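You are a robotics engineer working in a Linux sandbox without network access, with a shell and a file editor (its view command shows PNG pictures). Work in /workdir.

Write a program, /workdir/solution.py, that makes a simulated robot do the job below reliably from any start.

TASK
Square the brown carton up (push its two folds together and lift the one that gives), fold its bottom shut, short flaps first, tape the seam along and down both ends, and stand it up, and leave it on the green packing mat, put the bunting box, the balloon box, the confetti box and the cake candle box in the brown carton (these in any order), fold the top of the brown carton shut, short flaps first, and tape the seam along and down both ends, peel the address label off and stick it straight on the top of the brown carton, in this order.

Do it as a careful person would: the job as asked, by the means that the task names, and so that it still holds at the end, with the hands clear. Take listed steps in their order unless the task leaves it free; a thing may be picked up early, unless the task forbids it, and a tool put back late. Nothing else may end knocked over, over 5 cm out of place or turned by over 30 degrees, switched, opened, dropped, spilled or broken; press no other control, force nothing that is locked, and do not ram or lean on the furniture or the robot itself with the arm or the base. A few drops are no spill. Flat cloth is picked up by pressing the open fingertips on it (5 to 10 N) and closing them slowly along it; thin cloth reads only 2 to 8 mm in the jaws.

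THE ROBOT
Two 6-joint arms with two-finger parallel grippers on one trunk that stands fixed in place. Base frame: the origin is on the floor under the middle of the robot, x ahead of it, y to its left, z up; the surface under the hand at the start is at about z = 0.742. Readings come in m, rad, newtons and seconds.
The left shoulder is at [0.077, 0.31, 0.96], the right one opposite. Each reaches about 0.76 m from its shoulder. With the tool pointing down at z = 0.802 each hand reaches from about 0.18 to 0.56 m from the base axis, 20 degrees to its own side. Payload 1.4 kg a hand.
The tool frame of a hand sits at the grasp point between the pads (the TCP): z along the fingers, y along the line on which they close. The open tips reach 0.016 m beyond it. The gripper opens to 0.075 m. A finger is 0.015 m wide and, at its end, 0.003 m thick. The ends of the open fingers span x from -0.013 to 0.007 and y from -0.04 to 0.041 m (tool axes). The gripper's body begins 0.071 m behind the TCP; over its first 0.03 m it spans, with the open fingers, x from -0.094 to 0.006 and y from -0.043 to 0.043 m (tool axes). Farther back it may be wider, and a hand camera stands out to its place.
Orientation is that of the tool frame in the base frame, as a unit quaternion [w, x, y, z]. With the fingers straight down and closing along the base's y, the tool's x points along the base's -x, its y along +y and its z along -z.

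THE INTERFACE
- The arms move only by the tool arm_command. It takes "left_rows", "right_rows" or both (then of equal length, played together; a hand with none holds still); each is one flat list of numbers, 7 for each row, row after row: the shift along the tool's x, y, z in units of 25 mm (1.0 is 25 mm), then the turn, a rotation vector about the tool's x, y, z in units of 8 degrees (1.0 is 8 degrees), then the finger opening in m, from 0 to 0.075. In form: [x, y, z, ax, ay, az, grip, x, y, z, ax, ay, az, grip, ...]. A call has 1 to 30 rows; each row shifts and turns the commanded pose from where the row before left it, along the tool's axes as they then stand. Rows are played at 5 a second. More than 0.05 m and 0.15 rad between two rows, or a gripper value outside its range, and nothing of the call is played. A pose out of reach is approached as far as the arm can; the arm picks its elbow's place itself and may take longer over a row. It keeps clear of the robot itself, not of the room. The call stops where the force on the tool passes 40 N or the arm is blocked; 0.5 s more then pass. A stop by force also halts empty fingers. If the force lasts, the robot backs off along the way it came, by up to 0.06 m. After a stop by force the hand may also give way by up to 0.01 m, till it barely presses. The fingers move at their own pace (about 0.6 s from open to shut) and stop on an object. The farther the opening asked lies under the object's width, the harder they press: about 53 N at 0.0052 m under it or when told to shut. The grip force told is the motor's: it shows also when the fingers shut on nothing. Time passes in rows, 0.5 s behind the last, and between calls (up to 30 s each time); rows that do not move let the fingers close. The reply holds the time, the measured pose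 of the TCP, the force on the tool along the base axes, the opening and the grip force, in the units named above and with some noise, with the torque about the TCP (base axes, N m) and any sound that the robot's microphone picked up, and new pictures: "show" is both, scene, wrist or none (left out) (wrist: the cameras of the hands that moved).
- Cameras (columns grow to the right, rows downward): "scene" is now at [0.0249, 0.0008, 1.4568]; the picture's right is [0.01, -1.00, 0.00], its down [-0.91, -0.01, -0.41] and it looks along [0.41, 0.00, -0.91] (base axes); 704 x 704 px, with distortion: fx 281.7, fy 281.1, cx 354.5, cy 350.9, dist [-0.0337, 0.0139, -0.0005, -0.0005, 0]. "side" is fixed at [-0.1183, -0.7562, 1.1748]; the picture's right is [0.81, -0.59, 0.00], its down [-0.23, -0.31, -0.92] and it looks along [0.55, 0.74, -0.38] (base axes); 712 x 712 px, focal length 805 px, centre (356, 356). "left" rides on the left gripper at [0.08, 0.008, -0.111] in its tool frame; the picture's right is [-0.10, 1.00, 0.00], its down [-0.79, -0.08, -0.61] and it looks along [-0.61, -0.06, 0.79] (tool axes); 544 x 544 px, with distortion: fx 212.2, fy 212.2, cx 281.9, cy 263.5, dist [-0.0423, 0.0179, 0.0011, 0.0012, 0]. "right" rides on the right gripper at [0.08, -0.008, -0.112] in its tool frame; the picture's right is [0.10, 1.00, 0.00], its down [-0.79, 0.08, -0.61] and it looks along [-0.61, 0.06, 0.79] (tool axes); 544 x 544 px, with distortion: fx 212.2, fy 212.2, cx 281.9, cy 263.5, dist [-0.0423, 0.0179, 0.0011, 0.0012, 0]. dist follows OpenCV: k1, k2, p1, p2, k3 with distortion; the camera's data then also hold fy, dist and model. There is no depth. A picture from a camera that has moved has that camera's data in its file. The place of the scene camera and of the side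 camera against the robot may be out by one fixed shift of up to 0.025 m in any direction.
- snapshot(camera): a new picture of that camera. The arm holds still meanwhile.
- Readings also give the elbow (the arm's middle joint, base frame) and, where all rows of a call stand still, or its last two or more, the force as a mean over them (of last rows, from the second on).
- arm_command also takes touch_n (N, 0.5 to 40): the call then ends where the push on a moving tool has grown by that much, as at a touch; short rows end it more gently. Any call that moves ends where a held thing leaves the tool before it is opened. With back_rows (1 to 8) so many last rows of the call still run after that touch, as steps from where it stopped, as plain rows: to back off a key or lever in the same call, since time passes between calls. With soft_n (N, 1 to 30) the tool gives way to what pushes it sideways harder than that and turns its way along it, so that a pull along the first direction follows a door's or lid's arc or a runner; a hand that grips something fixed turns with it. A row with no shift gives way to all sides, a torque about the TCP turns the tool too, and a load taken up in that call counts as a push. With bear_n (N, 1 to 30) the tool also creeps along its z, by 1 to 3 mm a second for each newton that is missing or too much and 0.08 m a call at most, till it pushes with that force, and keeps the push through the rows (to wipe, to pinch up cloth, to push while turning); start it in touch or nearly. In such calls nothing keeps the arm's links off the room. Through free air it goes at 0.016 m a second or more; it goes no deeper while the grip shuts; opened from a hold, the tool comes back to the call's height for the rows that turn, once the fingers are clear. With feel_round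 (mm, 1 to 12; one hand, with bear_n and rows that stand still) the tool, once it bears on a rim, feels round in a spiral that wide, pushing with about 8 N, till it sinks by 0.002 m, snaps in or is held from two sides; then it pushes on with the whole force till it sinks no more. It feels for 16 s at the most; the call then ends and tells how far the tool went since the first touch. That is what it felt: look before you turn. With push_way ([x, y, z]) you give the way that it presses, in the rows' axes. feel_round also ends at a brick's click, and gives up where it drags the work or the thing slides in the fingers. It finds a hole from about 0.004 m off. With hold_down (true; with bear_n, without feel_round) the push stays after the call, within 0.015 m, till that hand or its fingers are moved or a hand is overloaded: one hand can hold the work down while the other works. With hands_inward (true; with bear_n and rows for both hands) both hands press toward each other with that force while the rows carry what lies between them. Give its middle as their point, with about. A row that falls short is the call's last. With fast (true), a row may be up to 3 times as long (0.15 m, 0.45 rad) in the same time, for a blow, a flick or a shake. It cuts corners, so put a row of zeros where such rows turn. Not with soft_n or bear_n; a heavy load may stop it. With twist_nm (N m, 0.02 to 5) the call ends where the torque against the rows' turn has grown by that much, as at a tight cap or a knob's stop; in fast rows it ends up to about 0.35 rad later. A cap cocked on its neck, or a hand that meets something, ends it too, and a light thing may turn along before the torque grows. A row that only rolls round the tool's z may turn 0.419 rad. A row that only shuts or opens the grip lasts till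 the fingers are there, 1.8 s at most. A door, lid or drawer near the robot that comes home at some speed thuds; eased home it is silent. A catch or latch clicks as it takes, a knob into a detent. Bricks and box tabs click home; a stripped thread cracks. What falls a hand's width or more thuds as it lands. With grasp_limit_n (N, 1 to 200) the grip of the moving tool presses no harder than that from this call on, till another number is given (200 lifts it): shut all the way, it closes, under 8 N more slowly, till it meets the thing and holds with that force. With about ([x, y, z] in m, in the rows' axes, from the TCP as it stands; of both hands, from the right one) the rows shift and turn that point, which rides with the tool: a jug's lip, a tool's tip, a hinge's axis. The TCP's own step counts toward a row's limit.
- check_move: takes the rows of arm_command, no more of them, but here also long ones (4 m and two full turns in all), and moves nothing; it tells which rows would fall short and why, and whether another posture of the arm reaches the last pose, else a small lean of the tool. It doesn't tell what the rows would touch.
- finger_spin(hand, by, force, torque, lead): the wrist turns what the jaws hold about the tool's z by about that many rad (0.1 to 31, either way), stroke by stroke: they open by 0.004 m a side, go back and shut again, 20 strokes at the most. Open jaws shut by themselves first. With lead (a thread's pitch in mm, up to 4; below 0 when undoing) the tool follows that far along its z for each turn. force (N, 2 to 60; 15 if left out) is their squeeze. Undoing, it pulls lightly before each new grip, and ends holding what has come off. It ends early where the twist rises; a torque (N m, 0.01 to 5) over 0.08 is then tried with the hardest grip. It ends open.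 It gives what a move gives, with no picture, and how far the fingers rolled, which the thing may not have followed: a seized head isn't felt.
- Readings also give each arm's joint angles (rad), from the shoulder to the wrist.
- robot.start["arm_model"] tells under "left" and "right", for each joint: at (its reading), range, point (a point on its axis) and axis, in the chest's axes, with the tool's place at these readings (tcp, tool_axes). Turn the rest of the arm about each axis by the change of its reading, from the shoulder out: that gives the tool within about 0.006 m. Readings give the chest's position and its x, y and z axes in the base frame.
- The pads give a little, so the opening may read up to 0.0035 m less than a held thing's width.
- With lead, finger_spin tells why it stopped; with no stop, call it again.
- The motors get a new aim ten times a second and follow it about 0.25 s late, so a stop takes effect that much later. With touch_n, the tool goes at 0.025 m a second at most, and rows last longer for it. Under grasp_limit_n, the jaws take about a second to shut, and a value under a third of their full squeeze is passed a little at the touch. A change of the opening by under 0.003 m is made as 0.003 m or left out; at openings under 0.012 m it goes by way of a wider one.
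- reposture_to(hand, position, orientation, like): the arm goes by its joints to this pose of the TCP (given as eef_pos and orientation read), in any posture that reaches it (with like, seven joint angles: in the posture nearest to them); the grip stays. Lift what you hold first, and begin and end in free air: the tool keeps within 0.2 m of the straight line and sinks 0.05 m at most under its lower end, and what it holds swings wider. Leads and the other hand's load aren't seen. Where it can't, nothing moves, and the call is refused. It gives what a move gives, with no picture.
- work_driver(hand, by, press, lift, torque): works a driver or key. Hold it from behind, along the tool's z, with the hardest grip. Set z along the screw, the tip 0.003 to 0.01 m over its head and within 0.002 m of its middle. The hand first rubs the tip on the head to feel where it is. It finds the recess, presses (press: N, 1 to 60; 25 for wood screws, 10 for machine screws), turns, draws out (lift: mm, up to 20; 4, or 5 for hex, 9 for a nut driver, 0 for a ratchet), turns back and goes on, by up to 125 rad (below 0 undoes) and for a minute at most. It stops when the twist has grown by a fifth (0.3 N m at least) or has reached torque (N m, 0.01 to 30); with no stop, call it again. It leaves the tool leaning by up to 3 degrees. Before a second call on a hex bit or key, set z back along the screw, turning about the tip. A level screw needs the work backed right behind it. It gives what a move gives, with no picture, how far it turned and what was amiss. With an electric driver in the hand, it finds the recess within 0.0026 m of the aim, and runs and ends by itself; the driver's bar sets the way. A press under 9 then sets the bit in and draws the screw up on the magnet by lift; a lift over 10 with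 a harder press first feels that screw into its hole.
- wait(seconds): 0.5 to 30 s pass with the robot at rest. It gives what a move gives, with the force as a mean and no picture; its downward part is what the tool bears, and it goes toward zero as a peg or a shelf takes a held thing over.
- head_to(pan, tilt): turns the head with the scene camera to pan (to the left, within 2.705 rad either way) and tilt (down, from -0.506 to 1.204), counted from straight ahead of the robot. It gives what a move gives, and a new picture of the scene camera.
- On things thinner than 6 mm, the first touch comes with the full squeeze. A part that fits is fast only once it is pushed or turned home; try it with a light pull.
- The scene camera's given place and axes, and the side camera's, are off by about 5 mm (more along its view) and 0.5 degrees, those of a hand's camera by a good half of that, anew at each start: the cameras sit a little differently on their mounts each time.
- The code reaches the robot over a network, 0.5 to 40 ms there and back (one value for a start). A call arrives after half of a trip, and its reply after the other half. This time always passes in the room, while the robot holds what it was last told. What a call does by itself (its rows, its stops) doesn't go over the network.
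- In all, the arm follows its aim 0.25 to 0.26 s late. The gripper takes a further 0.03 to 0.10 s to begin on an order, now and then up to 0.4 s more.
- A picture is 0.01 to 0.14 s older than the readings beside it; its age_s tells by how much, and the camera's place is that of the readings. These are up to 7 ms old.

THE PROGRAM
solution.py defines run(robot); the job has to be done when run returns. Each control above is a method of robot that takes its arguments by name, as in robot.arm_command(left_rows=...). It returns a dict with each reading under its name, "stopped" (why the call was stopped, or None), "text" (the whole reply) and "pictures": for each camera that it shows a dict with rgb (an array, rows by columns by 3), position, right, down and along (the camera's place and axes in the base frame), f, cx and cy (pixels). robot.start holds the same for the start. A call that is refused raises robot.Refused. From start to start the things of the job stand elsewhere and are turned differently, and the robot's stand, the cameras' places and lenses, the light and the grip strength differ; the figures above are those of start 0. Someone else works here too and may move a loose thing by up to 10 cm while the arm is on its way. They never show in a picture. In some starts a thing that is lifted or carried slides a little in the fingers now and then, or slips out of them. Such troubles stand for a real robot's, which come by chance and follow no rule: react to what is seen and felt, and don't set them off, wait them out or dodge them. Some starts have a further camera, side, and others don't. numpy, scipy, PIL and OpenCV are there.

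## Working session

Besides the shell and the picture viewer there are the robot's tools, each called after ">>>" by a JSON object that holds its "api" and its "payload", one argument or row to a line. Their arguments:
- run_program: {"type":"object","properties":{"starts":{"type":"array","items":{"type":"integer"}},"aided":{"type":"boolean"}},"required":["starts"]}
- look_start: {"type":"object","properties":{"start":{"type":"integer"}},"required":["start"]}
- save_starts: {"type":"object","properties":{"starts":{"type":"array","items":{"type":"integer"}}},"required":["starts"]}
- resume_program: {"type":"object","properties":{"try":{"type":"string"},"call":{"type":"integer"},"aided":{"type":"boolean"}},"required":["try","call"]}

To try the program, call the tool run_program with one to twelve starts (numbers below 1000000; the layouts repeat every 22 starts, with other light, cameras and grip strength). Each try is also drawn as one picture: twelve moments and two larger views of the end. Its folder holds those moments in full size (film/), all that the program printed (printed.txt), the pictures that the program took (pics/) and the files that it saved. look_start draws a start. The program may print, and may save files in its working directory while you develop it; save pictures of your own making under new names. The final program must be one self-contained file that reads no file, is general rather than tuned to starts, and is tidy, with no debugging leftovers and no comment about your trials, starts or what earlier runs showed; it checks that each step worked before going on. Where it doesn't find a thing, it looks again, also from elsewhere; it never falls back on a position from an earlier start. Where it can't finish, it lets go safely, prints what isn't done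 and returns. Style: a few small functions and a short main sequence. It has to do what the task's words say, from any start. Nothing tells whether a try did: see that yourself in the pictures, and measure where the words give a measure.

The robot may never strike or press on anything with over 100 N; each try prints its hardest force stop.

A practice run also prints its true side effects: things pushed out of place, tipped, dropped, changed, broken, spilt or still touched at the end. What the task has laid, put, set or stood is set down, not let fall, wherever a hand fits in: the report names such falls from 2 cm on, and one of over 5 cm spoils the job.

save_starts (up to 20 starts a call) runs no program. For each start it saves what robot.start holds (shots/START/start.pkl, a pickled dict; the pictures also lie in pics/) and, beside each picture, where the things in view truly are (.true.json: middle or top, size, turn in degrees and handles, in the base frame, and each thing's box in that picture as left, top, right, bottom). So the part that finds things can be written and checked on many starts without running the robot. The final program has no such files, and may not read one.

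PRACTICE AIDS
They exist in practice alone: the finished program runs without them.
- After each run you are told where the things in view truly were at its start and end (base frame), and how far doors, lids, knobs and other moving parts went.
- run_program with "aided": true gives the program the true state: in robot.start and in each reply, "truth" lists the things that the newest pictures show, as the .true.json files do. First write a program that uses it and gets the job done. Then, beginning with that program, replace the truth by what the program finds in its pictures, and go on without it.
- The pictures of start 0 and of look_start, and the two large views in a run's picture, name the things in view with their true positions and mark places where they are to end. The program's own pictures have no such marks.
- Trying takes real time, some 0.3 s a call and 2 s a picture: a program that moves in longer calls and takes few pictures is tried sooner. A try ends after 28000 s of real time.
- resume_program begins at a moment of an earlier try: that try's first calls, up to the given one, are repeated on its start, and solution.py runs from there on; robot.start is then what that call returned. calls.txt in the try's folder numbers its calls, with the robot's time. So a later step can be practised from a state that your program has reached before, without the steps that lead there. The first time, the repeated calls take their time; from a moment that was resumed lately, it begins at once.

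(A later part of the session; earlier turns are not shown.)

```bash
cd /workdir && cat src/m_job.py src/f_watch.py; cat cfg.py; cat build.sh; cat e41.py; cat e44.py
```

```text
# ---------------------------------------------------------------- the job
# Each stage looks at the carton as last seen, does the one step that is due and returns the carton as it should then be.
# When nothing is left to do, it returns None.

def gun_rest(rig):
    """Where the gun lies between its uses, so that the right hand can take it for taping."""
    return lying_gun(V(np.clip(rig.mat[0] - 0.025, 0.47, 0.53), min(-0.38, rig.mat[1] - 0.33), TABLE_TOP + 0.025), -85 * DEG)


def gun_at(rig, goal, within, turn):
    gun = thing(rig, "gun")
    return np.linalg.norm(gun.p - goal.p) < within and abs(wrap(bearing(gun.R[:, 0]) - bearing(goal.R[:, 0]))) < turn


def thing(rig, name):
    """Where this thing lies; if that isn't known, the head looks round for it."""
    views = other_views(rig)
    while name not in rig.things:
        view = next(views, None)
        if view is None:
            raise Failed(f"the {name} doesn't show")
        follow_things(rig, view)
    return rig.things[name]


def hand_for(rig, name):
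    return rig.left if thing(rig, name).p[1] > rig.mat[1] else rig.right


def make_room(rig, carton):
    """Move the boxes out of the way of the carton and the gun."""
    low, high = min(rig.mat[1] - 0.31, -0.26), max(rig.mat[1] + 0.25, 0.24)
    reserved = [Block(V(0.5, (low + high) / 2, TABLE_TOP), np.eye(3), V(0.4, (high - low) / 2, 0.04)), gun_rest(rig)]
    if rig.troubled:
        gun = thing(rig, "gun")
        reserved.append(Block(gun.p + gun.R @ (HANDLE - 0.025 * X), gun.R, V(0.045, 0.032, 0.03)))
    for name in sorted(set(BOXES) - set(rig.stowed), key=lambda name: -abs(thing(rig, name).p[1])):
        if not lies_well(rig, hand_for(rig, name), name, rig.things[name], reserved):
            return set_aside(rig, carton, hand_for(rig, name), name, reserved)
    return None


def square_up(rig, carton):
    """Bare the lower layer, bring the carton to where both hands reach it, and fold its walls past square so that they stay."""
    if carton.skew > 68 * DEG:
        return None
    if carton.flaps["back", BOTTOM] > (-26 if rig.troubled and carton.skew < 20 * DEG else -15) * DEG:
        return raise_flap(rig, carton)
    y, angle = (0.075, 88 * DEG) if carton.skew < 23 * DEG else (-0.02, 143 * DEG)
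    goal = carton.but(p=V(np.clip(rig.mat[0] - 0.04, 0.48, 0.52), rig.mat[1] + y, carton.p[2]), R=LYING)
    if carton.like(goal, 0.012, 4 * DEG):
        return fold_walls(rig, carton, angle)
    turn = rotvec(LYING @ carton.R.T)
    return shift(rig, carton, goal if np.linalg.norm(turn) < 55 * DEG else goal.placed(goal.middle, rot(turn / 2) @ carton.R))


def closing_place(rig, carton, end):
    """The carton standing with this end up, where both hands and the gun reach all round it."""
    if end == BOTTOM:
        x = np.clip(rig.mat[0] - 0.11, 0.465, 0.475)
        middle = V(x, -0.055 - (x - 0.465), MAT_TOP + TALL / 2 + FLAP)
    else:
        x = np.clip(rig.mat[0] - 0.052, 0.46, 0.495)
        middle = V(x, np.clip(rig.mat[1] - 0.092, -0.05, 0.008 - 1.3 * max(x - 0.47, 0)), MAT_TOP + (TALL + BOARD) / 2)
    R = standing(105 * DEG, BOTTOM) if end == BOTTOM else rot(15 * DEG * Z) @ rot(np.pi * Y) @ standing(90 * DEG, BOTTOM)
    return carton.but(skew=90 * DEG).placed(middle, R).but(skew=carton.skew)


def splayed(carton):
    return max(carton.flaps[name, carton.upper] for name in (carton.near, carton.far)) < -4 * DEG


def seal(rig, carton, end):
    """Shut the long flaps and run one more strip over them."""
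    carton = fold_long(rig, carton)
    park(rig, rig.right, carton)
    rig.strips[end], rig.whole_strip = rig.strips[end] + 1, False
    return tape(rig, see(rig, carton, carton), AIMS[(rig.strips[end] - 1) % len(AIMS)])


def close(rig, carton, end):
    """Fold this end shut, short flaps first, and tape it."""
    if carton.shut(end) and (rig.whole_strip or rig.strips[end] >= len(AIMS)) and shows_tape(head_view(rig), carton):
        return None
    if rig.troubled and (moved := make_room(rig, carton)):
        return moved
    if not gun_at(rig, gun_rest(rig), 0.02, 8 * DEG):
        return move_gun(rig, carton, gun_rest(rig))
    goal = closing_place(rig, carton, end)
    if abs(carton.R[2, 1]) < 0.5:
        return upend(rig, carton, goal)
    if carton.shut(end):
        if not carton.like(goal, 0.018):
            return carry(rig, carton, goal)
        return seal(rig, carton.sprung(), end)
    if rig.troubled and carton.flaps[carton.facing(carton.seam), end] < 15 * DEG and not splayed(carton):
        return spread(rig, carton)
    if not carton.like(goal, 0.007 if rig.troubled else 0.018):
        return slide(rig, carton, goal)
    right, left = carton.facing(-carton.seam), carton.facing(carton.seam)
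    for name, least, fold in ((right, 50, fold_right), (left, 50, fold_left), (carton.near, 25, tuck)):
        if carton.flaps[name, end] < least * DEG:
            return fold(rig, carton)
    return seal(rig, carton, end)


def loading_place(rig, carton):
    """The carton standing with its top up, where both hands reach into it."""
    middle = V(np.clip(rig.mat[0] - 0.07, 0.445, 0.472), 0, MAT_TOP + (TALL + BOARD) / 2)
    return carton.placed(middle, rot(np.pi * Y) @ standing(90 * DEG, BOTTOM))


def stand_up(rig, carton):
    """Turn the carton over in two quarter turns."""
    if carton.R[2, 1] > 0.5:
        return None
    if carton.R[2, 1] > -0.5:
        return upend(rig, carton, loading_place(rig, carton))
    middle = V(*closing_place(rig, carton, BOTTOM).middle[:2] + (0.042, 0.03), MAT_TOP + WIDE / 2 + BOARD)
    return lay_over(rig, carton, carton.placed(middle, rot(np.pi / 2 * Y) @ standing(90 * DEG, BOTTOM)))


def fill(rig, carton):
    """Each hand lays its two boxes in the carton's other half, the first in the far row."""
    for name in set(BOXES) & set(rig.things):
        if (abs((rig.things[name].p - carton.middle) @ carton.R) < V(LONG, TALL, WIDE) / 2 + 0.012).all():
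            count_in(rig, carton, name, rig.things[name])
    waiting = [name for name in BOXES if name not in rig.stowed]
    if not waiting:
        return None
    if not carton.like(loading_place(rig, carton), 0.007 if rig.troubled else 0.015, 5 * DEG):
        return slide(rig, carton, loading_place(rig, carton))
    if not rig.stowed and not splayed(carton):
        return spread(rig, carton)
    hand = hand_for(rig, waiting[0])
    if rig.troubled and (moved := make_room(rig, carton)):
        return moved
    return stow(rig, carton, hand, waiting[0], 1 if len(waiting) % 2 == 0 else -1)


def label(rig, carton):
    """Move the label from the feeder onto the carton's top."""
    if not carton.like(closing_place(rig, carton, TOP), 0.02, 8 * DEG):
        return carry(rig, carton, closing_place(rig, carton, TOP))
    view, waiting = head_view(rig), label_on(thing(rig, "feeder"))
    if shows_label(view, label_spot(carton)):
        return None
    if not shows_label(view, waiting):
        raise Failed("the label doesn't show")
    return put_label(rig, carton, waiting)


def put_gun_back(rig, carton):
    return None if gun_at(rig, rig.gun_home, 0.02, 10 * DEG) else move_gun(rig, carton, rig.gun_home)


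STAGES = {"making room": (make_room, 12),
          "squaring the carton up": (square_up, 18),
          "closing and taping its bottom": (lambda rig, carton: close(rig, carton, BOTTOM), 26),
          "standing it up on the mat": (stand_up, 8),
          "putting the boxes in": (fill, 20),
          "closing and taping its top": (lambda rig, carton: close(rig, carton, TOP), 24),
          "sticking the label on": (label, 8),
          "putting the gun back": (put_gun_back, 6)}


def work(rig, stage, steps):
    """Do the stage step by step, looking after each what has come of it."""
    for _ in range(steps):
        step_log(rig, stage)  # DEV
        before = rig.carton
        try:
            expected, rig.troubled = stage(rig, before), 0
        except Failed as trouble:
            print(f"{trouble}: looking again")
            say('!! trouble', trouble, [f.name for f in traceback.extract_tb(trouble.__traceback__)][1:])  # DEV
            expected, rig.troubled = rig.carton, rig.troubled + 1
            withdraw(rig, expected)
        if expected is None:
            return
        for hand in rig.hands:
            park(rig, hand, expected)
        see(rig, expected, before)
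    raise Failed("too many tries")


def run(robot):
    rig, undone = Rig(robot), list(STAGES)
    try:
        survey(rig)
        while undone:
            work(rig, *STAGES[undone[0]])
            del undone[0]
    except Failed as trouble:
        print(f"Stopped, because {trouble}. Not done: {'; '.join(undone)}.")
        if rig.carton:
            withdraw(rig, rig.carton)


# ---------------------------------------------------------------- keeping an eye on the table

def head_view(rig):
    cam = Camera(rig.call("snapshot", camera="scene")["pictures"]["scene"])
    return View(cam.moved(rig.head_error, cam.p), np.vstack([hand.body(hand.pose) for hand in rig.hands]))


def other_views(rig):
    """Turn the head to one way after the other, and place each of its pictures by the mat."""
    for pan, tilt in ((0, 1.15), (0, 0.95), (0.3, 1.1), (-0.3, 1.1), (0, 1.1)):
        cam = Camera(rig.call("head_to", pan=pan, tilt=tilt)["pictures"]["scene"])
        if rig.mat is None:
            rig.mat = find_mat(cam)
            if rig.mat is None:
                continue
            calibrate(rig)
        fit = fit_to_mat(cam, rig.mat, cam.p, np.r_[[0.02] * 3, [0.012] * 3], rough=True)
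        if fit is not None and rig.drawings is None:
            rig.head_error = fit[0]
        if rig.head_error is not None:
            yield head_view(rig)


def find_thing(view, mat, name):
    if name == "feeder":
        return find_feeder(view, table_zone(view.cam, mat, (-0.15, 0), (0.42, 0.66)))
    zone = table_zone(view.cam, mat)
    return find_gun(view, zone) if name == "gun" else find_block(view, name, BOXES[name], zone)


def still_there(view, mat, name, thing):
    """How well the picture agrees with the thing lying where it did, from 0 to 1."""
    zone = table_zone(view.cam, thing.p, (-0.2, -0.2), (0.2, 0.2)) & table_zone(view.cam, mat)
    if name == "gun":
        return view.agreement(reds_in(view, zone), [thing.p + points @ thing.R.T for points in GUN_PARTS[:2]])
    mask = view.patch("dark" if name == "feeder" else name, zone)
    return 0.0 if mask is None else view.agreement(mask, [thing.points(CORNERS)])


def reach_for(rig, hand, name, pose, blocks):
    """Bring the hand over the pose in which it is to grip this thing, and tell how far aside its camera sees the thing."""
    rig.travel(hand, raised(pose, 0.06), blocks)
    rig.settle({hand: raised(pose, 0.045)}, within=0.002)
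    view, thing = View(rig.look(hand)), rig.things[name]
    shifts = np.arange(-0.012, 0.0121, 0.002)[:, None] * thing.R[:, 1]
    shares = [still_there(view, rig.mat, name, Block(thing.p + shift, thing.R, thing.half)) for shift in shifts]
    wrist_log(rig, hand, name, shares)  # DEV
    if max(shares) < 0.5:
        raise Failed(f"the {name} has moved")
    return shifts[np.argmax(shares)]


def find_flat_carton(view, mat):
    flat, votes = Carton(V(0, 0, MAT_TOP + BOARD), LYING), view.votes(view.coloured("carton"))
    mask = view.patch("carton", table_zone(view.cam, mat, (-0.3, -0.3), (0.25, 0.3)))
    if mask is None:
        return None
    return flat.placed(*best_place(view, mask, flat.middle[2], lambda p, R: view.match(votes, flat.placed(p, R).blocks()),
                                   np.arange(-150, 30, 10)))


def outline(cam, carton, rim):
    """The pixels that the carton covers, and so many more round it."""
    hull = cv2.convexHull(cam.pixel(np.vstack([block.points(CORNERS) for block in carton.blocks()])).astype(np.int32))
    return cv2.dilate(cv2.fillConvexPoly(np.zeros(cam.image.shape[:2], np.uint8), hull, 1), np.ones((2 * rim + 1,) * 2)) > 0


def on_board(cam, mask, board):
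    rays = cam.ray(np.argwhere(mask)[:, ::-1] * 1.0) if mask.any() else np.zeros((0, 3))
    return cam.p + rays * (((board.points(-X) - cam.p) @ board.R[:, 0]) / (rays @ board.R[:, 0]))[:, None]


def survey(rig):
    """Find the mat, measure the hands and the head against it, and find the things."""
    rig.swing({hand: parked(hand) for hand in rig.hands})
    for view in other_views(rig):
        found = {name: find_thing(view, rig.mat, name) for name in [*BOXES, "gun", "feeder"] if name not in rig.things}
        rig.things.update({name: thing for name, thing in found.items() if thing}, board=find_board(view, rig.mat))
        rig.carton = find_flat_carton(view, rig.mat)
        if rig.carton and all(found.values()):
            drawn = view.coloured("carton") & ~outline(view.cam, rig.carton, 3) & table_zone(view.cam, rig.mat, (0.16, -0.42), (1.2, 0.5))
            rig.drawings, rig.gun_home = on_board(view.cam, drawn, rig.things["board"]), rig.things["gun"]
            return
    raise Failed("not all things were found")


def carton_votes(rig, view):
    """For each pixel, 1 where it shows the carton, -1 where it doesn't, and 0 where it can't tell."""
    unknown = (view.dark | np.any([view.coloured(name) for name in BOXES], 0)).astype(np.uint8)
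    if rig.carton.shut(TOP):
        cv2.fillConvexPoly(unknown, cv2.convexHull(view.cam.pixel(label_spot(rig.carton).points(CORNERS * 1.2)).astype(np.int32)), 1)
    other = np.zeros_like(unknown)
    columns, rows = view.cam.pixel(rig.drawings).round().astype(int).clip(0, V(*other.shape[::-1]).astype(int) - 1).T
    other[rows, columns] = 1
    if "gun" in rig.things:
        roll = view.cam.pixel(rig.things["gun"].p + GUN_PARTS[2] * 1.1 @ rig.things["gun"].R.T)
        cv2.fillConvexPoly(other, cv2.convexHull(roll.astype(np.int32)), 1)
    return view.votes(view.coloured("carton"), unknown > 0) * (cv2.dilate(other, np.ones((3, 3))) == 0)


def misfit(view, votes, carton):
    """The pixels that speak against the carton standing so, as a share of those that it covers."""
    solids = [block.points(CORNERS) for block in carton.blocks()]
    brown, other = (cv2.erode((votes * sign > 0).astype(np.float32), np.ones((3, 3))) for sign in (1, -1))
    brown *= outline(view.cam, carton, 25)
    return (view.cover(other, solids) + brown.sum() - view.cover(brown, solids)) / max(view.cover(abs(votes), solids), 1)


def confirm(rig, carton):
    """Make sure that the carton still stands where it was seen."""
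    view = head_view(rig)
    wrong = misfit(view, carton_votes(rig, view), carton)
    say('   confirm %.3f' % wrong)  # DEV
    if wrong > 0.09:
        raise Failed("the carton has moved")


def shows_tape(view, carton):
    """Whether a strip of stronger colour runs along the whole seam."""
    seam = carton.top + np.linspace(-0.09, 0.09, 10)[:, None, None] * carton.seam
    spots = seam + V(-0.01, 0.01, -0.06, 0.06)[:, None] * cross(Z, carton.seam)
    strength = sample(view.strength, view.cam.pixel(spots))
    say('   tape', strength.T[:, ::3].ravel().round(2))  # DEV
    return (strength[:, :2].mean(1) > np.median(strength[:, 2:]) + 0.1).mean() > 0.85


def label_spot(carton):
    """The label as it is to lie: on the near half of the top, along the seam."""
    return Block(carton.top + 0.033 * cross(Z, carton.seam), rot(bearing(carton.seam) * Z), V(*LABEL / 2, 0.0002))


def shows_label(view, label):
    """Whether it is mostly white there, but for the end that may stand out over an edge."""
    uv = view.cam.pixel(label.points(np.array(list(product(np.linspace(-0.3, 0.8, 12), np.linspace(-0.8, 0.8, 9), [0])))))
    white = (sample(view.strength, uv) < 0.17) & (sample(view.light, uv) > 0.65)
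    say('   label share %.2f' % white.mean())  # DEV
    return white.mean() > 0.6


def follow_things(rig, view):
    """Find again those things on the table that no longer lie where they did, unless an arm hides them."""
    for name in [*BOXES, "gun", "feeder"]:
        if name in rig.things and view.cover((~view.bare).astype(np.float32), [rig.things[name].points(CORNERS)]) > 60:
            continue
        if name not in rig.stowed and (name not in rig.things or still_there(view, rig.mat, name, rig.things[name]) < 0.72):
            thing = find_thing(view, rig.mat, name)
            say('   refind', name, name in rig.things and (still_there(view, rig.mat, name, rig.things[name]), rig.things[name].p), thing and (still_there(view, rig.mat, name, thing), thing.p))  # DEV
            if thing and still_there(view, rig.mat, name, thing) > 0.6:
                rig.things[name] = thing


def tipped(carton):
    """The carton as it would lie or stand if it had tipped over toward the robot or away from it."""
    for angle in (np.pi / 2, -np.pi / 2):
        fallen = carton.placed(carton.middle, rot(carton.seam * angle) @ carton.R)
        lowest = min(block.points(CORNERS)[:, 2].min() for block in fallen.blocks())
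        yield fallen.but(p=fallen.p + (MAT_TOP - lowest) * Z)


def anywhere(view, votes, guess):
    """Of all turns of the guess, each moved onto the largest brown patch, the one that fits best."""
    mask = view.patch("carton", (votes > 0) & table_zone(view.cam, guess.middle, (-0.3, -0.35), (0.3, 0.35)))
    if mask is None:
        return guess

    def moved(turn):
        carton = guess.placed(guess.middle, rot(turn * Z) @ guess.R)
        here, there = (view.cam.on_level(np.argwhere(part).mean(0)[::-1], guess.middle[2]) for part in (outline(view.cam, carton, 0), mask))
        return carton.but(p=carton.p + there - here)

    return max(map(moved, np.arange(-84, 85, 6) * DEG), key=lambda carton: view.match(votes, carton.blocks()))


def best_fit(view, votes, expected, before):
    """The carton that the picture shows: as expected, as before, tipped over, or any of these elsewhere."""
    fits = [fit_carton(view, votes, expected)]
    if misfit(view, votes, fits[0][0]) > 0.02 or not fits[0][0].like(expected, 0.03, 8 * DEG):
        guesses = [expected] + [before] * (not (before.like(expected, 0.01) and abs(before.skew - expected.skew) < 0.2))
        if expected.skew > 60 * DEG and abs(before.R[2] @ expected.R[2]) > 0.5:
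            guesses += tipped(before)
        fits += [fit_carton(view, votes, start) for start in guesses[1:] + [anywhere(view, votes, guess) for guess in guesses]]
    return max(fits, key=lambda fit: fit[1])[0]


def see(rig, expected, before):
    """Look how the carton stands now, with other turns of the head where it doesn't show plainly."""
    for view in joined([head_view(rig)], other_views(rig)):
        follow_things(rig, view)
        votes = carton_votes(rig, view)
        rig.carton = best_fit(view, votes, expected, before)
        seen_log(rig, view, votes, expected, before, rig.carton)  # DEV
        if misfit(view, votes, rig.carton) < 0.06:
            return rig.carton
        expected, before = rig.carton, expected
    raise Failed("the carton doesn't show as it should")
RESUME=[]
#!/bin/bash
cd /workdir; cat src/[a-y]_*.py src/z_dev.py ${1:-e41.py} | sed '/^#CFG/r cfg.py' > solution.py; python3 -m py_compile solution.py
RESUME=[]; UNTIL=99; STEPS=999
#CFG
SEES=[]; WRIST=[]; _print=print
def print(*a): say('PRINT',*a)
def errs(a,b):
    k=loose_flaps(b)
    return 'd %s yaw %.1f skew %.1f flaps %s'%(((a.middle-b.middle)*1000).round().astype(int),rotvec(a.R@b.R.T)[2]/DEG,(a.skew-b.skew)/DEG,[round((a.flaps[f]-b.flaps[f])/DEG) for f in k])
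def pack(shot): return {**shot,'rgb':cv2.imencode('.png',shot['rgb'])[1]}
def seen_log(rig,view,votes,guess,before,fit):
    shot=rig.reply['pictures']['scene']; T=dict(rig.robot.now); m=misfit(view,votes,fit)
    if not T:
        if rig.side: rig.call('snapshot',camera='side')
        say('[%d] fit'%rig.robot.n,fit.middle,'%.0f'%(bearing(fit.seam)/DEG),'skew %.0f'%(fit.skew/DEG),[round(fit.flaps[f]/DEG) for f in loose_flaps(fit)],'misfit %.3f'%m,'| guess',errs(guess,fit)); return
    true=flatten(true_carton(rig,fit,('side',) if rig.side else (),'',T)); true=true.but(p=true.p+rig.off)
    SEES.append(dict(stage=rig.stage,n=rig.robot.n,shot=pack(shot),err=rig.head_error,balls=np.vstack([h.body(h.pose) for h in rig.hands]),guess=vars(guess),true=vars(true),before=vars(before or guess),
        drawings=rig.drawings,mat=rig.mat,things={k:(b.p,b.R,b.half) for k,b in rig.things.items()},T=T,off=rig.off))
    say('     guess',errs(guess,true),'| fit',errs(fit,true),'misfit %.3f'%m)
def wrist_log(rig,hand,name,shares):
    t=rig.robot.now.get('red tape gun' if name=='gun' else name); b=rig.things[name]
    say('   wrist',name,'%.2f best %.2f at %d open %.3f'%(shares[6],max(shares),2*(np.argmax(shares)-6),hand.grip),t and ((t['centre']+rig.off-b.p)@b.R*1000).round())
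def gun_log(rig,c,aside):
    if not rig.robot.truth: return
    rig.call('snapshot',camera='scene'); T=dict(rig.robot.now)
    if rig.side: rig.call('snapshot',camera='side'); T.update(rig.robot.now)
    t=T.get('red tape gun'); k=rig.robot.truth['brown carton']
    if not t: return
    aw=level(k['yaw']*DEG+np.pi/2)[:2]; aw*=np.sign(aw[0]); mid=V(*k['centre'][:2]); mid=mid+0.07675*aw*np.sign((c.middle[:2]-mid)@aw)
    a,b=(t['centre'][:2]-mid)@aw,(t['handles'][0][:2]-mid)@aw; x=(roller_of(rig.right)-c.top)@cross(c.seam,Z)
    say('   gun: aim %.0f read %.0f true centre %.0f handle %.0f roller~%.0f f %.0f'%(aside*1000,x*1000,a*1000,b*1000,(a+1.4*(a-b))*1000,rig.right.force[2]+4))
def step_log(rig,stage):
    global STEPS
    rig.count+=1; checkpoint(rig,'%02d'%rig.count,k=rig.k); STEPS-=1
    if STEPS<0: raise KeyboardInterrupt
def spy(name):
    f=globals()[name]
    def g(rig,*a,**k):
        say('>',name,*[x for x in a if isinstance(x,str)]); rig.stage=name; return f(rig,*a,**k)
    globals()[name]=g
for n in 'drag set_aside raise_flap shift fold_walls move_gun upend slide spread fold_right fold_left tuck fold_long tape lay_over stow put_label'.split(): spy(n)
def experiment(robot):
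    if RESUME and robot.start['clock']>0:
        def clock(path):
            d,f=os.path.split(path); n=Unpacker(open(path,'rb')).load()['n']; return [float(l.split()[1]) for l in open(d+'/calls.txt') if l.split()[0]==str(n)][0]
        path=min(RESUME,key=lambda p:abs(clock(p)-robot.start['clock'])); say('resume',path)
        rig,st=restore(robot,path)
        vars(rig).setdefault('heard',set()); vars(rig).setdefault('peels',0); vars(rig).setdefault('strips',{BOTTOM:0,TOP:0}); vars(rig).setdefault('whole_strip',True)
        if 'also_brown' in vars(rig): rig.drawings=on_board(head_view(rig).cam,cv2.erode(vars(rig).pop('also_brown').astype(np.uint8),np.ones((3,3)))>0,rig.things['board'])
        k0=st['k']; rig.count-=1
    else:
        rig=fresh(robot); rig.side='side' in robot.start['pictures']; survey(rig); k0=0; T=rig.robot.truth; rig.off=np.zeros(3); rig.count=-1
        if T: rig.off=(rig.mat-T['green packing mat']['top'])*(1,1,0); say('frame off',rig.off,'side',rig.side)
    try:
        for rig.k,(what,(stage,n)) in list(enumerate(STAGES.items()))[k0:UNTIL]: work(rig,stage,n)
        say('DONE'); _print('DONE')
    finally: pickle.dump(SEES,open('sees.pkl','wb'))
RESUME=[]; UNTIL=3; STEPS=999
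#CFG
SEES=[]; WRIST=[]; _print=print
def print(*a): say('PRINT',*a)
def errs(a,b):
    k=loose_flaps(b)
    return 'd %s yaw %.1f skew %.1f flaps %s'%(((a.middle-b.middle)*1000).round().astype(int),rotvec(a.R@b.R.T)[2]/DEG,(a.skew-b.skew)/DEG,[round((a.flaps[f]-b.flaps[f])/DEG) for f in k])
def pack(shot): return {**shot,'rgb':cv2.imencode('.png',shot['rgb'])[1]}
def seen_log(rig,view,votes,guess,before,fit):
    shot=rig.reply['pictures']['scene']; T=dict(rig.robot.now); m=misfit(view,votes,fit)
    if not T:
        if rig.side: rig.call('snapshot',camera='side')
        say('[%d] fit'%rig.robot.n,fit.middle,'%.0f'%(bearing(fit.seam)/DEG),'skew %.0f'%(fit.skew/DEG),[round(fit.flaps[f]/DEG) for f in loose_flaps(fit)],'misfit %.3f'%m,'| guess',errs(guess,fit)); return
    true=flatten(true_carton(rig,fit,('side',) if rig.side else (),'',T)); true=true.but(p=true.p+rig.off)
    SEES.append(dict(stage=rig.stage,n=rig.robot.n,shot=pack(shot),err=rig.head_error,balls=np.vstack([h.body(h.pose) for h in rig.hands]),guess=vars(guess),true=vars(true),before=vars(before or guess),
        drawings=rig.drawings,mat=rig.mat,things={k:(b.p,b.R,b.half) for k,b in rig.things.items()},T=T,off=rig.off))
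    say('     guess',errs(guess,true),'| fit',errs(fit,true),'misfit %.3f'%m)
def wrist_log(rig,hand,name,shares):
    t=rig.robot.now.get('red tape gun' if name=='gun' else name); b=rig.things[name]
    say('   wrist',name,'%.2f best %.2f at %d open %.3f'%(shares[6],max(shares),2*(np.argmax(shares)-6),hand.grip),t and ((t['centre']+rig.off-b.p)@b.R*1000).round())
def gun_log(rig,c,aside):
    if not rig.robot.truth: return
    rig.call('snapshot',camera='scene'); T=dict(rig.robot.now)
    if rig.side: rig.call('snapshot',camera='side'); T.update(rig.robot.now)
    t=T.get('red tape gun'); k=rig.robot.truth['brown carton']
    if not t: return
    aw=level(k['yaw']*DEG+np.pi/2)[:2]; aw*=np.sign(aw[0]); mid=V(*k['centre'][:2]); mid=mid+0.07675*aw*np.sign((c.middle[:2]-mid)@aw)
    a,b=(t['centre'][:2]-mid)@aw,(t['handles'][0][:2]-mid)@aw; x=(roller_of(rig.right)-c.top)@cross(c.seam,Z)
    say('   gun: aim %.0f read %.0f true centre %.0f handle %.0f roller~%.0f f %.0f'%(aside*1000,x*1000,a*1000,b*1000,(a+1.4*(a-b))*1000,rig.right.force[2]+4))
def step_log(rig,stage):
    global STEPS
    rig.count+=1; checkpoint(rig,'%02d'%rig.count,k=rig.k); STEPS-=1
    if STEPS<0: raise KeyboardInterrupt
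def spy(name):
    f=globals()[name]
    def g(rig,*a,**k):
        say('>',name,*[x for x in a if isinstance(x,str)]); rig.stage=name; return f(rig,*a,**k)
    globals()[name]=g
for n in 'drag set_aside raise_flap shift fold_walls move_gun upend slide spread fold_right fold_left tuck fold_long tape lay_over stow put_label'.split(): spy(n)
def experiment(robot):
    if RESUME and robot.start['clock']>0:
        def clock(path):
            d,f=os.path.split(path); n=Unpacker(open(path,'rb')).load()['n']; return [float(l.split()[1]) for l in open(d+'/calls.txt') if l.split()[0]==str(n)][0]
        path=min(RESUME,key=lambda p:abs(clock(p)-robot.start['clock'])); say('resume',path)
        rig,st=restore(robot,path)
        vars(rig).setdefault('heard',set()); vars(rig).setdefault('peels',0); vars(rig).setdefault('strips',{BOTTOM:0,TOP:0}); vars(rig).setdefault('whole_strip',True)
        if 'also_brown' in vars(rig): rig.drawings=on_board(head_view(rig).cam,cv2.erode(vars(rig).pop('also_brown').astype(np.uint8),np.ones((3,3)))>0,rig.things['board'])
        k0=st['k']; rig.count-=1
    else:
        rig=fresh(robot); rig.side='side' in robot.start['pictures']; survey(rig); k0=0; T=rig.robot.truth; rig.off=np.zeros(3); rig.count=-1
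        if T: rig.off=(rig.mat-T['green packing mat']['top'])*(1,1,0); say('frame off',rig.off,'side',rig.side)
    try:
        for rig.k,(what,(stage,n)) in list(enumerate(STAGES.items()))[k0:UNTIL]: work(rig,stage,n)
        trials(rig); say('DONE'); _print('DONE')
    finally: pickle.dump(SEES,open('sees.pkl','wb'))

def hang_steps(carton,goal,angles,lifts):
    edge = goal.flap(goal.facing(-Z), TOP); edge = edge.p + edge.R[:, 1] * FLAP / 2
    return [goal.placed(edge + rot(-a*DEG * goal.seam) @ (goal.middle - edge) + lift * Z, rot(-a*DEG * goal.seam) @ goal.R) for a, lift in zip(angles,lifts)]
def trial_steps(rig,carton):
    middle = V(*closing_place(rig, carton, BOTTOM).middle[:2] + (0.042, 0.03), MAT_TOP + WIDE / 2 + BOARD)
    goal=carton.placed(middle, rot(np.pi / 2 * Y) @ standing(90 * DEG, BOTTOM)); far=goal.but(p=goal.p+0.11*X)
    return [carton,*hang_steps(carton,goal,[40],[0.015]),*hang_steps(carton,far,[40,40,55,70,80,90],[0.015,0,0,0,0,0.001])]
VARIANTS=[(13,108),(9,108),(17,108),(9,90),(13,90)]
def trials(rig):
    global TELL
    TELL=False; k=int(rig.robot.start['left_eef_pos'][0]*1e4)
    for rep in range(9):
        F,psi=VARIANTS[0] if rep==0 else VARIANTS[(k+rep)%5]
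        try:
            c=rig.carton
            if abs(c.R[2,1])<0.5: say('TRIAL lying'); return
            if rep:
                g=closing_place(rig,c,BOTTOM); g=g.placed(g.middle+(psi==90)*0.03*Y,rot((psi-105)*DEG*Z)@g.R)
                e=carry(rig,c,g)
                for h in rig.hands: park(rig,h,e)
                c=see(rig,e,c)
        except Failed as t:
            say('TRIAL carry failed',t); withdraw(rig,rig.carton); see(rig,rig.carton,rig.carton); continue
        n=rig.robot.n
        try:
            e=squeeze(rig,trial_steps(rig,c),0.048*cross(Z,c.seam)+0.027*Z,F); say('TRIAL',F,psi,'ok',n,c.middle,'%.0f'%(bearing(c.seam)/DEG))
        except Failed as t:
            say('TRIAL',F,psi,'FAILED',n,c.middle,'%.0f'%(bearing(c.seam)/DEG),'at',rig.robot.n,t); tell(rig,'lost',('side','scene') if rig.side else ('scene',)); e=c; withdraw(rig,c)
        for h in rig.hands: park(rig,h,e)
        see(rig,e,c)
_tell=tell
def tell(rig,tag='',cams=None,*a,**k):
    if tag=='hanging' and not cams: cams=('side',) if rig.side else ('scene',)
    return _tell(rig,tag,cams,*a,**k)
```

```bash
cd /workdir && cat src/c_move.py src/d_plan.py
```

```text
# ---------------------------------------------------------------- moving

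class Hand:
    """One arm: its last commanded pose, and what is known of how its readings differ from the truth."""

    def __init__(self, side, reply):
        self.side, self.s = side, SIDE[side]
        self.read(reply)
        self.aim, self.grip, self.trim, self.astray = self.reading, OPEN, np.zeros(3), False
        self.hold()
        self.error, self.doubt = ERROR_MEAN.copy(), np.diag(ERROR_SPREAD**2)

    def hold(self, load=np.zeros((0, 4)), weight=0.0, centre=0 * Z, source=None):
        """Note what the hand holds: balls that fill it, its weight and its centre of gravity (tool axes), and where it took it."""
        self.load, self.weight, self.centre, self.source = load, weight, centre, source

    def read(self, reply):
        w, x, y, z = reply[self.side + "_orientation"]
        self.reading = np.array(reply[self.side + "_eef_pos"]), Rotation.from_quat([x, y, z, w]).as_matrix()
        self.force = np.array(reply.get(self.side + "_mean force", reply[self.side + "_contact_force"]))
        self.torque, self.opening = np.array(reply[self.side + "_wrist_torque"]), reply[self.side + "_opening"]
        self.squeeze = reply[self.side + "_finger_force"]

    def offset(self, pose, terms=16):
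        return error_terms(self.side, *pose)[:, :terms] @ self.error[:terms]

    def to_true(self, pose):
        e = self.offset(pose)
        return pose[0] + e[:3], rot(e[3:]) @ pose[1]

    def to_reading(self, pose):
        guess = pose
        for _ in range(2):
            e = self.offset(guess)
            guess = pose[0] - e[:3], rot(-e[3:]) @ pose[1]
        return guess

    def learn(self, H, seen, noise):
        """Take in one measure of the errors, unless it is far from all that is known; tells whether it did."""
        news, weight = seen - H @ self.error, np.linalg.inv(H @ self.doubt @ H.T + noise)
        say('   chi %.1f' % (news @ weight @ news))  # DEV
        if news @ weight @ news > 40:
            return False
        gain = self.doubt @ H.T @ weight
        self.error, self.doubt = self.error + gain @ news, self.doubt - gain @ H @ self.doubt
        return True

    def room(self, pose):
        return joints_for(self.side, *self.to_reading(pose))[1]

    def body(self, pose):
        """Balls that fill the arm, the hand and what it holds."""
        held = np.column_stack([pose[0] + self.load[:, :3] @ pose[1].T, self.load[:, 3]])
        return np.vstack([balls(self.side, pose[:2], pose[2] if len(pose) > 2 else self.grip), held])

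    @property
    def pose(self):
        return self.to_true(self.reading)

    def command(self, pose):
        """What to aim at so that the hand comes to this pose while it exerts the pose's force there."""
        p, R = self.to_reading(pose[:2])
        wrench = self.weight * np.r_[Z, cross(R @ self.centre, Z)]
        if len(pose) > 3:
            wrench += np.r_[pose[3], cross(R[:, 2] * TIP, pose[3])] if len(pose[3]) == 3 else pose[3]
        if wrench.any():
            q = joints_for(self.side, p, R)[0]
            _, _, P, A = chain(self.side, q)
            p, R = chain(self.side, q + (GIVE + FLEX) * (cross(A, p - P) @ wrench[:3] + A @ wrench[3:]))[:2]
        return p + self.trim, R


class Rig:
    """The robot, with absolute moves in the frame in which the head camera sees the mat."""

    def __init__(self, robot):
        self.robot, self.reply = robot, robot.start
        self.left, self.right = self.hands = [Hand(side, robot.start) for side in SIDE]
        self.mat = self.head_error = self.drawings = self.carton = self.gun_home = None
        self.things, self.stowed, self.heard, self.strips = {}, {}, set(), {BOTTOM: 0, TOP: 0}
        self.troubled, self.peels, self.whole_strip = 0, 0, False

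    def call(self, name, **args):
        try:
            self.reply = getattr(self.robot, name)(**args)
        except self.robot.Refused as refusal:
            raise Failed(f"the robot refused a call ({refusal})") from refusal
        self.heard.update(re.findall(r"\w+", " ".join(re.findall(r"heard:(.*)", self.reply.get("text", "")))))
        for hand in self.hands:
            if hand.side + "_eef_pos" in self.reply:
                hand.read(self.reply)
        return self.reply

    def play(self, tracks, **options):
        """Play one (pose as read, opening) a row for each hand."""
        length = max(len(track) for track in tracks.values())
        tracks = {hand: track + track[-1:] * (length - len(track)) for hand, track in tracks.items()}
        for first in range(0, length, 30):
            parts, args = {hand: track[first:first + 30] for hand, track in tracks.items()}, {}
            for hand, part in parts.items():
                (p, R), rows = hand.aim, []
                for (p1, R1), grip in part:
                    rows += [*(R.T @ (p1 - p) / 0.025), *(rotvec(R.T @ R1) / (8 * DEG)), grip]
                    p, R = p1, R1
                args[hand.side + "_rows"] = [float(v) for v in rows]
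            reply = self.call("arm_command", **args, **options)
            short = re.search(r"row (\d+):.*short by ([\d.]+) m and ([\d.]+) rad", reply["text"])
            for hand, part in parts.items():
                poses, hand.grip = [hand.aim] + [pose for pose, _ in part], part[-1][1]
                hand.aim, hand.astray = poses[-1], hand.astray or bool(short)
                if short:
                    a, b = poses[int(short[1]) - 1:][:2]
                    missed = (float(short[2]) + 0.14 * float(short[3])) * (f"{hand.side} hand out of reach" in reply["text"])
                    hand.aim = between(a, b, max(0.0, 1 - missed / (gap(a, b) + 1e-9)))
            if reply["stopped"]:
                for hand in self.hands:
                    hand.aim, hand.astray = hand.reading, True
                raise Failed("a move was stopped")
            if short and max(gap(hand.aim, track[-1][0]) for hand, track in tracks.items()) > 0.015:
                raise Failed("a move fell short")

    def move(self, paths, speed=0.2, turn=0.7, rest=0, **options):
        """Lead each hand through its waypoints (position, axes[, opening]), in step with the other."""
        legs = max(len(path) for path in paths.values())
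        tracks = {hand: [] for hand in paths}
        last = {hand: (hand.aim, hand.grip) for hand in paths}
        for leg in range(legs):
            ends = {hand: (hand.command(path[leg]), path[leg][2] if len(path[leg]) > 2 else last[hand][1])
                    if leg < len(path) else last[hand] for hand, path in paths.items()}
            rows = max(rows_needed(last[hand][0], ends[hand][0], speed, turn) for hand in paths)
            for hand in paths:
                tracks[hand] += [(within_reach(hand.side, between(last[hand][0], ends[hand][0], (n + 1) / rows)), ends[hand][1])
                                 for n in range(rows)]
            last = ends
        self.play({hand: track + track[-1:] * rest for hand, track in tracks.items()}, **options)

    def swing(self, goals, **options):
        """Bring each hand to its pose by turning all joints evenly."""
        tracks = {}
        for hand, goal in goals.items():
            if hand.room(goal[:2]) < 0:
                raise Failed(f"a pose of the {hand.side} hand is out of reach")
            hand.trim = np.zeros(3)
            grip = goal[2] if len(goal) > 2 else hand.grip
            tracks[hand] = [(pose, grip) for pose in sweep(hand.side, hand.aim, hand.command(goal))]
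        self.play(tracks, **options)

    def travel(self, hand, goal, blocks=()):
        """Bring a hand to a pose, round the things, these blocks and the other hand."""
        other = self.other(hand)
        vias = route(hand, goal, [*self.things.values(), *blocks], other.body(other.pose))
        hand.trim = np.zeros(3)
        aims = [hand.aim] + [hand.command(pose) for pose in [*vias, goal]]
        self.play({hand: [(pose, goal[2]) for a, b in zip(aims, aims[1:]) for pose in sweep(hand.side, a, b)]})

    def reset(self, hand, pose):
        """Send a hand to a pose by its joints, so that its aim is known again after a stop."""
        hand.trim = np.zeros(3)
        p, R = hand.command(pose)
        self.call("reposture_to", hand=hand.side, position=p.tolist(), orientation=np.roll(Rotation.from_matrix(R).as_quat(), 1).tolist())
        hand.aim, hand.astray = (p, R), False

    def other(self, hand):
        return self.right if hand is self.left else self.left

    def settle(self, poses, within=0.001, speed=0.1):
        """Go to poses in free air, and take out what the soft joints leave of the way."""
        for _ in range(4):
            self.move({hand: [pose] for hand, pose in poses.items()}, speed=speed, rest=1)
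            misses = {hand: pose[0] - hand.pose[0] for hand, pose in poses.items()}
            if max(np.linalg.norm(miss) for miss in misses.values()) < within:
                break
            for hand, miss in misses.items():
                hand.trim = np.clip(hand.trim + 0.9 * miss, -0.04, 0.04)

    def grip(self, hand, opening, **options):
        self.play({hand: [(hand.aim, opening)] * 2}, **options)
        return hand.opening

    def look(self, hand):
        """A picture of the hand's camera, placed by the mat where that shows; the arm's errors are learnt from it."""
        raw, pivot = Camera(self.call("snapshot", camera=hand.side)["pictures"][hand.side]), hand.reading[0]
        H = error_terms(hand.side, *hand.reading)
        slack = np.r_[[0.0008] * 3, [0.3 * DEG] * 3]
        spread = np.sqrt(np.diag(H @ hand.doubt @ H.T) + slack**2)
        known = H @ hand.error
        cam = raw.moved(known, pivot)
        fit = fit_to_mat(cam, self.mat, pivot + known[:3], 3 * spread, rough=spread[3:].max() > DEG)
        if fit is None or not hand.learn(H, known + fit[0], fit[1] + np.diag(slack**2)):
            return cam
        return cam.moved(fit[0], pivot + known[:3])


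def gap(a, b):
    return np.linalg.norm(a[0] - b[0]) + 0.1 * np.linalg.norm(a[1] - b[1])


def within_reach(side, pose):
    """The pose itself, or one close to it where it lies just beyond the arm's limits."""
    q, room = joints_for(side, *pose)
    nearest = pose if room >= 0 else chain(side, np.clip(q, LOW, HIGH))[:2]
    if gap(nearest, pose) > 0.025:
        raise Failed(f"a move of the {side} hand is out of reach")
    room < 0 and say('   projected %.4f' % gap(nearest, pose))  # DEV
    return nearest


def sweep(side, a, b, pace=1.0):
    """Poses from a to b with all joints turning evenly, each within one row's reach of the last."""
    q0, q1 = joints_for(side, *a)[0], joints_for(side, *b)[0]
    poses = [chain(side, q0 + (q1 - q0) * t)[:2] for t in np.linspace(0, 1, 9)]
    rows = int(np.ceil(8 / pace * max(max(np.linalg.norm(b[0] - a[0]) / 0.042, np.linalg.norm(rotvec(a[1].T @ b[1])) / 0.135)
                                      for a, b in zip(poses, poses[1:])) + 1e-6))
    return [chain(side, q0 + (q1 - q0) * (n + 1) / rows)[:2] for n in range(rows)]


def rows_needed(a, b, speed, turn):
    return int(max(1, np.ceil(np.linalg.norm(b[0] - a[0]) / (0.2 * speed) - 0.02),
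                   np.ceil(np.linalg.norm(rotvec(a[1].T @ b[1])) / (0.2 * turn) - 0.02)))


def parked(hand):
    return V(0.2, 0.5 * hand.s, 0.99), rot(hand.s * 0.5 * Z) @ DOWN


def calibrate(rig):
    """Show each hand's camera the mat from several postures."""
    views = [(-0.07, 0.17, 0.17, -10, 25, 0), (-0.09, 0.10, 0.14, -75, 25, 20), (-0.12, 0.03, 0.13, -20, 5, -25),
             (-0.11, 0.14, 0.14, 50, 25, 25), (-0.02, 0.20, 0.15, -70, 20, -25), (-0.08, 0.12, 0.2, -30, 40, 0)]
    for hand in rig.hands:
        for x, y, z, yaw, pitch, roll in views:
            R = rot(hand.s * yaw * DEG * Z) @ rot(-pitch * DEG * Y) @ rot(hand.s * roll * DEG * X) @ DOWN
            p = rig.mat + V(x, hand.s * y, z)
            while hand.room((p, R)) < 0.1 and p[0] > 0.25:
                p = p - 0.02 * X
            if hand.room((p, R)) > 0.05:
                rig.swing({hand: (p, R)})
                rig.look(hand)
        rig.swing({hand: parked(hand)})
    common = np.mean([hand.error[10:12] for hand in rig.hands], 0)
    rig.mat[:2] -= common
    for hand in rig.hands:
        hand.error[10:12] -= common


# ---------------------------------------------------------------- choosing poses

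def level(yaw):
    return V(np.cos(yaw), np.sin(yaw), 0)


def bearing(d):
    return np.arctan2(d[1], d[0])


def lean(yaw, pitch, camera=0):
    """Tool axes: fingers toward yaw and pitch below level; the camera under them (0), left (90) or right (-90)."""
    z, left = level(yaw * DEG) * np.cos(pitch * DEG) - Z * np.sin(pitch * DEG), level((yaw + 90) * DEG)
    return frame(z, cross(left, z) * np.cos(camera * DEG) + left * np.sin(camera * DEG))


def tips(p, R, opening=0.0):
    """The pose that has the middle of the fingertips at p."""
    return p - R[:, 2] * TIP, R, opening


def low_tip(p, R, opening):
    """The pose that has the lower finger's tip at p."""
    return tips(p + R[:, 1] * np.sign(R[2, 1]) * (opening / 2 + 0.0015), R, opening)


def apart(a, b):
    return (np.linalg.norm(a[:, None, :3] - b[None, :, :3], axis=2) - a[:, None, 3] - b[None, :, 3]).min()


def room_at(hand, pose, blocks, other=None):
    """The room that a pose leaves to the joints' limits and to the things around (m, roughly); about -1 where the robot won't aim."""
    room = joints_for(hand.side, *pose[:2])[1]
    if room < 0.03:
        return room - 1
    body = hand.body(pose)
    own = min(0.15 * room, PLINTH.clearance(body), 1.0 if other is None else apart(body, other))
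    if own < 0.035 or len(pose) > 3:
        aim = hand.command(pose)
        aimed = balls(hand.side, aim)
        spare = min(0.15 * joints_for(hand.side, *aim)[1], PLINTH.clearance(aimed))
        if spare < 0.001:
            return spare - 1
        own = min(own, spare + 0.005, 1.0 if other is None else apart(aimed, other) + 0.005)
    return min(own, TABLE.clearance(body[10:]) + 0.004, *[block.clearance(body) for block in blocks])


def margin(hand, path, blocks=(), other=None, floor=-1.0):
    least = 1.0
    for n, pose in enumerate(path):
        least = min(least, room_at(hand, pose, blocks, None if other is None else other[min(n, len(other) - 1)]))
        if least < floor:
            break
    return least


def overhead(hand, x=0.36, y=0.42):
    return V(x, y * hand.s, 1.2), lean(-20 * hand.s, 25), 0.0


def route(hand, goal, blocks, other):
    """The poses by which to swing to the goal so that the way is short and keeps clear."""
    nodes, grip = [hand.pose, goal[:2]], goal[2]
    for p, R in nodes[:2]:
        back, out = -0.05 * R[:, 2], 0.08 * hand.s * Y
        nodes += [(p + step, R) for step in (0.05 * Z, 0.12 * Z, 0.2 * Z, back, back + 0.08 * Z, out + 0.08 * Z, out + 0.16 * Z)]
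    nodes += [parked(hand), (V(0.33, 0.3 * hand.s, 1.06), lean(0, 55)), (V(0.3, 0.45 * hand.s, 0.98), lean(0, 55)),
              overhead(hand)[:2], overhead(hand, 0.44, 0.08)[:2]]
    nodes = nodes[:2] + [node for node in nodes[2:] if hand.room(node) > 0.05]
    ends = min(room_at(hand, (*nodes[0], hand.grip), blocks, other), room_at(hand, goal, blocks, other), 0.003)
    queue, done = [(0.0, 0, (0,), True)], set()
    while queue:
        cost, last, way, checked = heapq.heappop(queue)
        if last in done:
            continue
        if not checked:
            rooms = np.array([room_at(hand, (*pose, grip), blocks, other) for pose in sweep(hand.side, nodes[way[-2]], nodes[last], 0.6)])
            if rooms.min() > ends - 0.006:
                heapq.heappush(queue, (cost + (np.maximum(0, 0.03 - rooms) ** 2).sum() * 4000, last, way, True))
        elif last == 1:
            return [nodes[n] for n in way[1:-1]]
        else:
            done.add(last)
            for n in set(range(len(nodes))) - done:
                heapq.heappush(queue, (cost + 0.3 + 5 * gap(nodes[last], nodes[n]), n, way + (n,), False))
    raise Failed(f"the {hand.side} hand finds no free way")


def choose(hand, options, blocks=(), other=None, enough=0.025):
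    """The first of these paths that leaves enough room, or else the one that leaves most."""
    best, most = None, -np.inf
    for path in options:
        room = margin(hand, path, blocks, other, most)
        if room > most:
            best, most = path, room
        if most >= enough:
            break
    best and most<0.004 and say('   choose', hand.side, '%.3f' % most, best[0][1][:, 2], best[0][1][:, 0], why(hand,best,blocks,other) if most<0.015 else '')  # DEV
    if most < -0.01:
        raise Failed(f"there is no room for the {hand.side} hand")
    return best


def all_but(rig, name):
    return [thing for key, thing in rig.things.items() if key != name]


def bodies(hand, path):
    return [hand.body(pose) for pose in path]


def leanings(hand, p, pitches=(60, 50, 70, 40), turns=(0, 20, -20, 40, -40)):
    """Easy tool axes for touching the point p from above."""
    ahead = bearing(p - shoulder(hand.side)) / DEG
    return [lean(ahead - hand.s * turn, pitch) for turn in turns for pitch in pitches]


def raised(pose, height):
    return (pose[0] + height * Z, *pose[1:])


def pushing(pose, force):
    return (*pose[:3], force)


def backed(pose, distance, opening=None):
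    return pose[0] - pose[1][:, 2] * distance, pose[1], pose[2] if opening is None else opening


def choose_hand(ways, blocks, hands, enough=0.025):
    """The hand, and the path of those that ways offers for it, that leave most room."""
    offers = []
    for hand in hands:
        with contextlib.suppress(Failed):
            path = choose(hand, ways(hand), blocks, enough=enough)
            offers.append((min(margin(hand, path, blocks), enough) - 0.01 * gap(hand.pose, path[0]), hand, path))
    if not offers:
        raise Failed("neither hand has room")
    return max(offers, key=lambda offer: offer[0])[1:]


def park(rig, hand, carton):
    """Bring the hand out of the head camera's way."""
    if gap(hand.pose, parked(hand)) > 0.03:
        try:
            rig.travel(hand, (*parked(hand), hand.grip), carton.blocks())
        except Failed:
            hand.astray = True
    if hand.astray:
        rig.reset(hand, parked(hand))


def set_down(rig, hand, pose, blocks):
    """Bring what the hand holds down to this pose, let go of it and rise."""
    rig.travel(hand, (*raised(pose, 0.06)[:2], 0.0), blocks)
    rig.settle({hand: raised(pose, 0.06)[:2]}, within=0.002)
    rig.move({hand: [raised(pose, 0.006)[:2]]}, speed=0.07)
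    hand.hold()
    rig.move({hand: [pose[:2]]}, speed=0.04, rest=1)
    rig.grip(hand, pose[2])
    rig.move({hand: [raised(pose, 0.06)]}, speed=0.1)


def retreat(rig, hand, opening, blocks):
    """Stop pressing, and go back or up till the hand is clear of these blocks."""
    pose, hand.trim = (*hand.pose, opening), np.zeros(3)
    rig.move({hand: [pose]}, speed=0.05, rest=2)
    for _ in range(3):
        pose = max(backed(pose, 0.05), raised(pose, 0.06), raised(backed(pose, 0.03), 0.03), key=lambda pose: room_at(hand, pose, blocks))
        rig.move({hand: [pose]}, speed=0.06)
        if min(block.clearance(hand.body(pose)) for block in blocks) > 0.02:
            break


def withdraw(rig, carton):
    """Get both hands out of whatever went wrong, an empty one first: what one still holds goes back to where it lay."""
    carton = carton.sprung()
    full = [hand for hand in rig.hands if hand.source is not None and hand.opening > 0.012 and hand.squeeze > 4]
    for hands in ([hand for hand in rig.hands if hand not in full], full):
        for hand in hands:
            if hand not in full:
                hand.hold()
            with contextlib.suppress(Failed):
                if gap(hand.pose, parked(hand)) > 0.03:
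                    retreat(rig, hand, 0.0 if hand in full else min(OPEN, hand.opening + 0.015), carton.blocks())
            with contextlib.suppress(Failed):
                if hand in full:
                    set_down(rig, hand, hand.source, carton.blocks())
        for hand in hands:
            with contextlib.suppress(Failed):
                park(rig, hand, carton)
```

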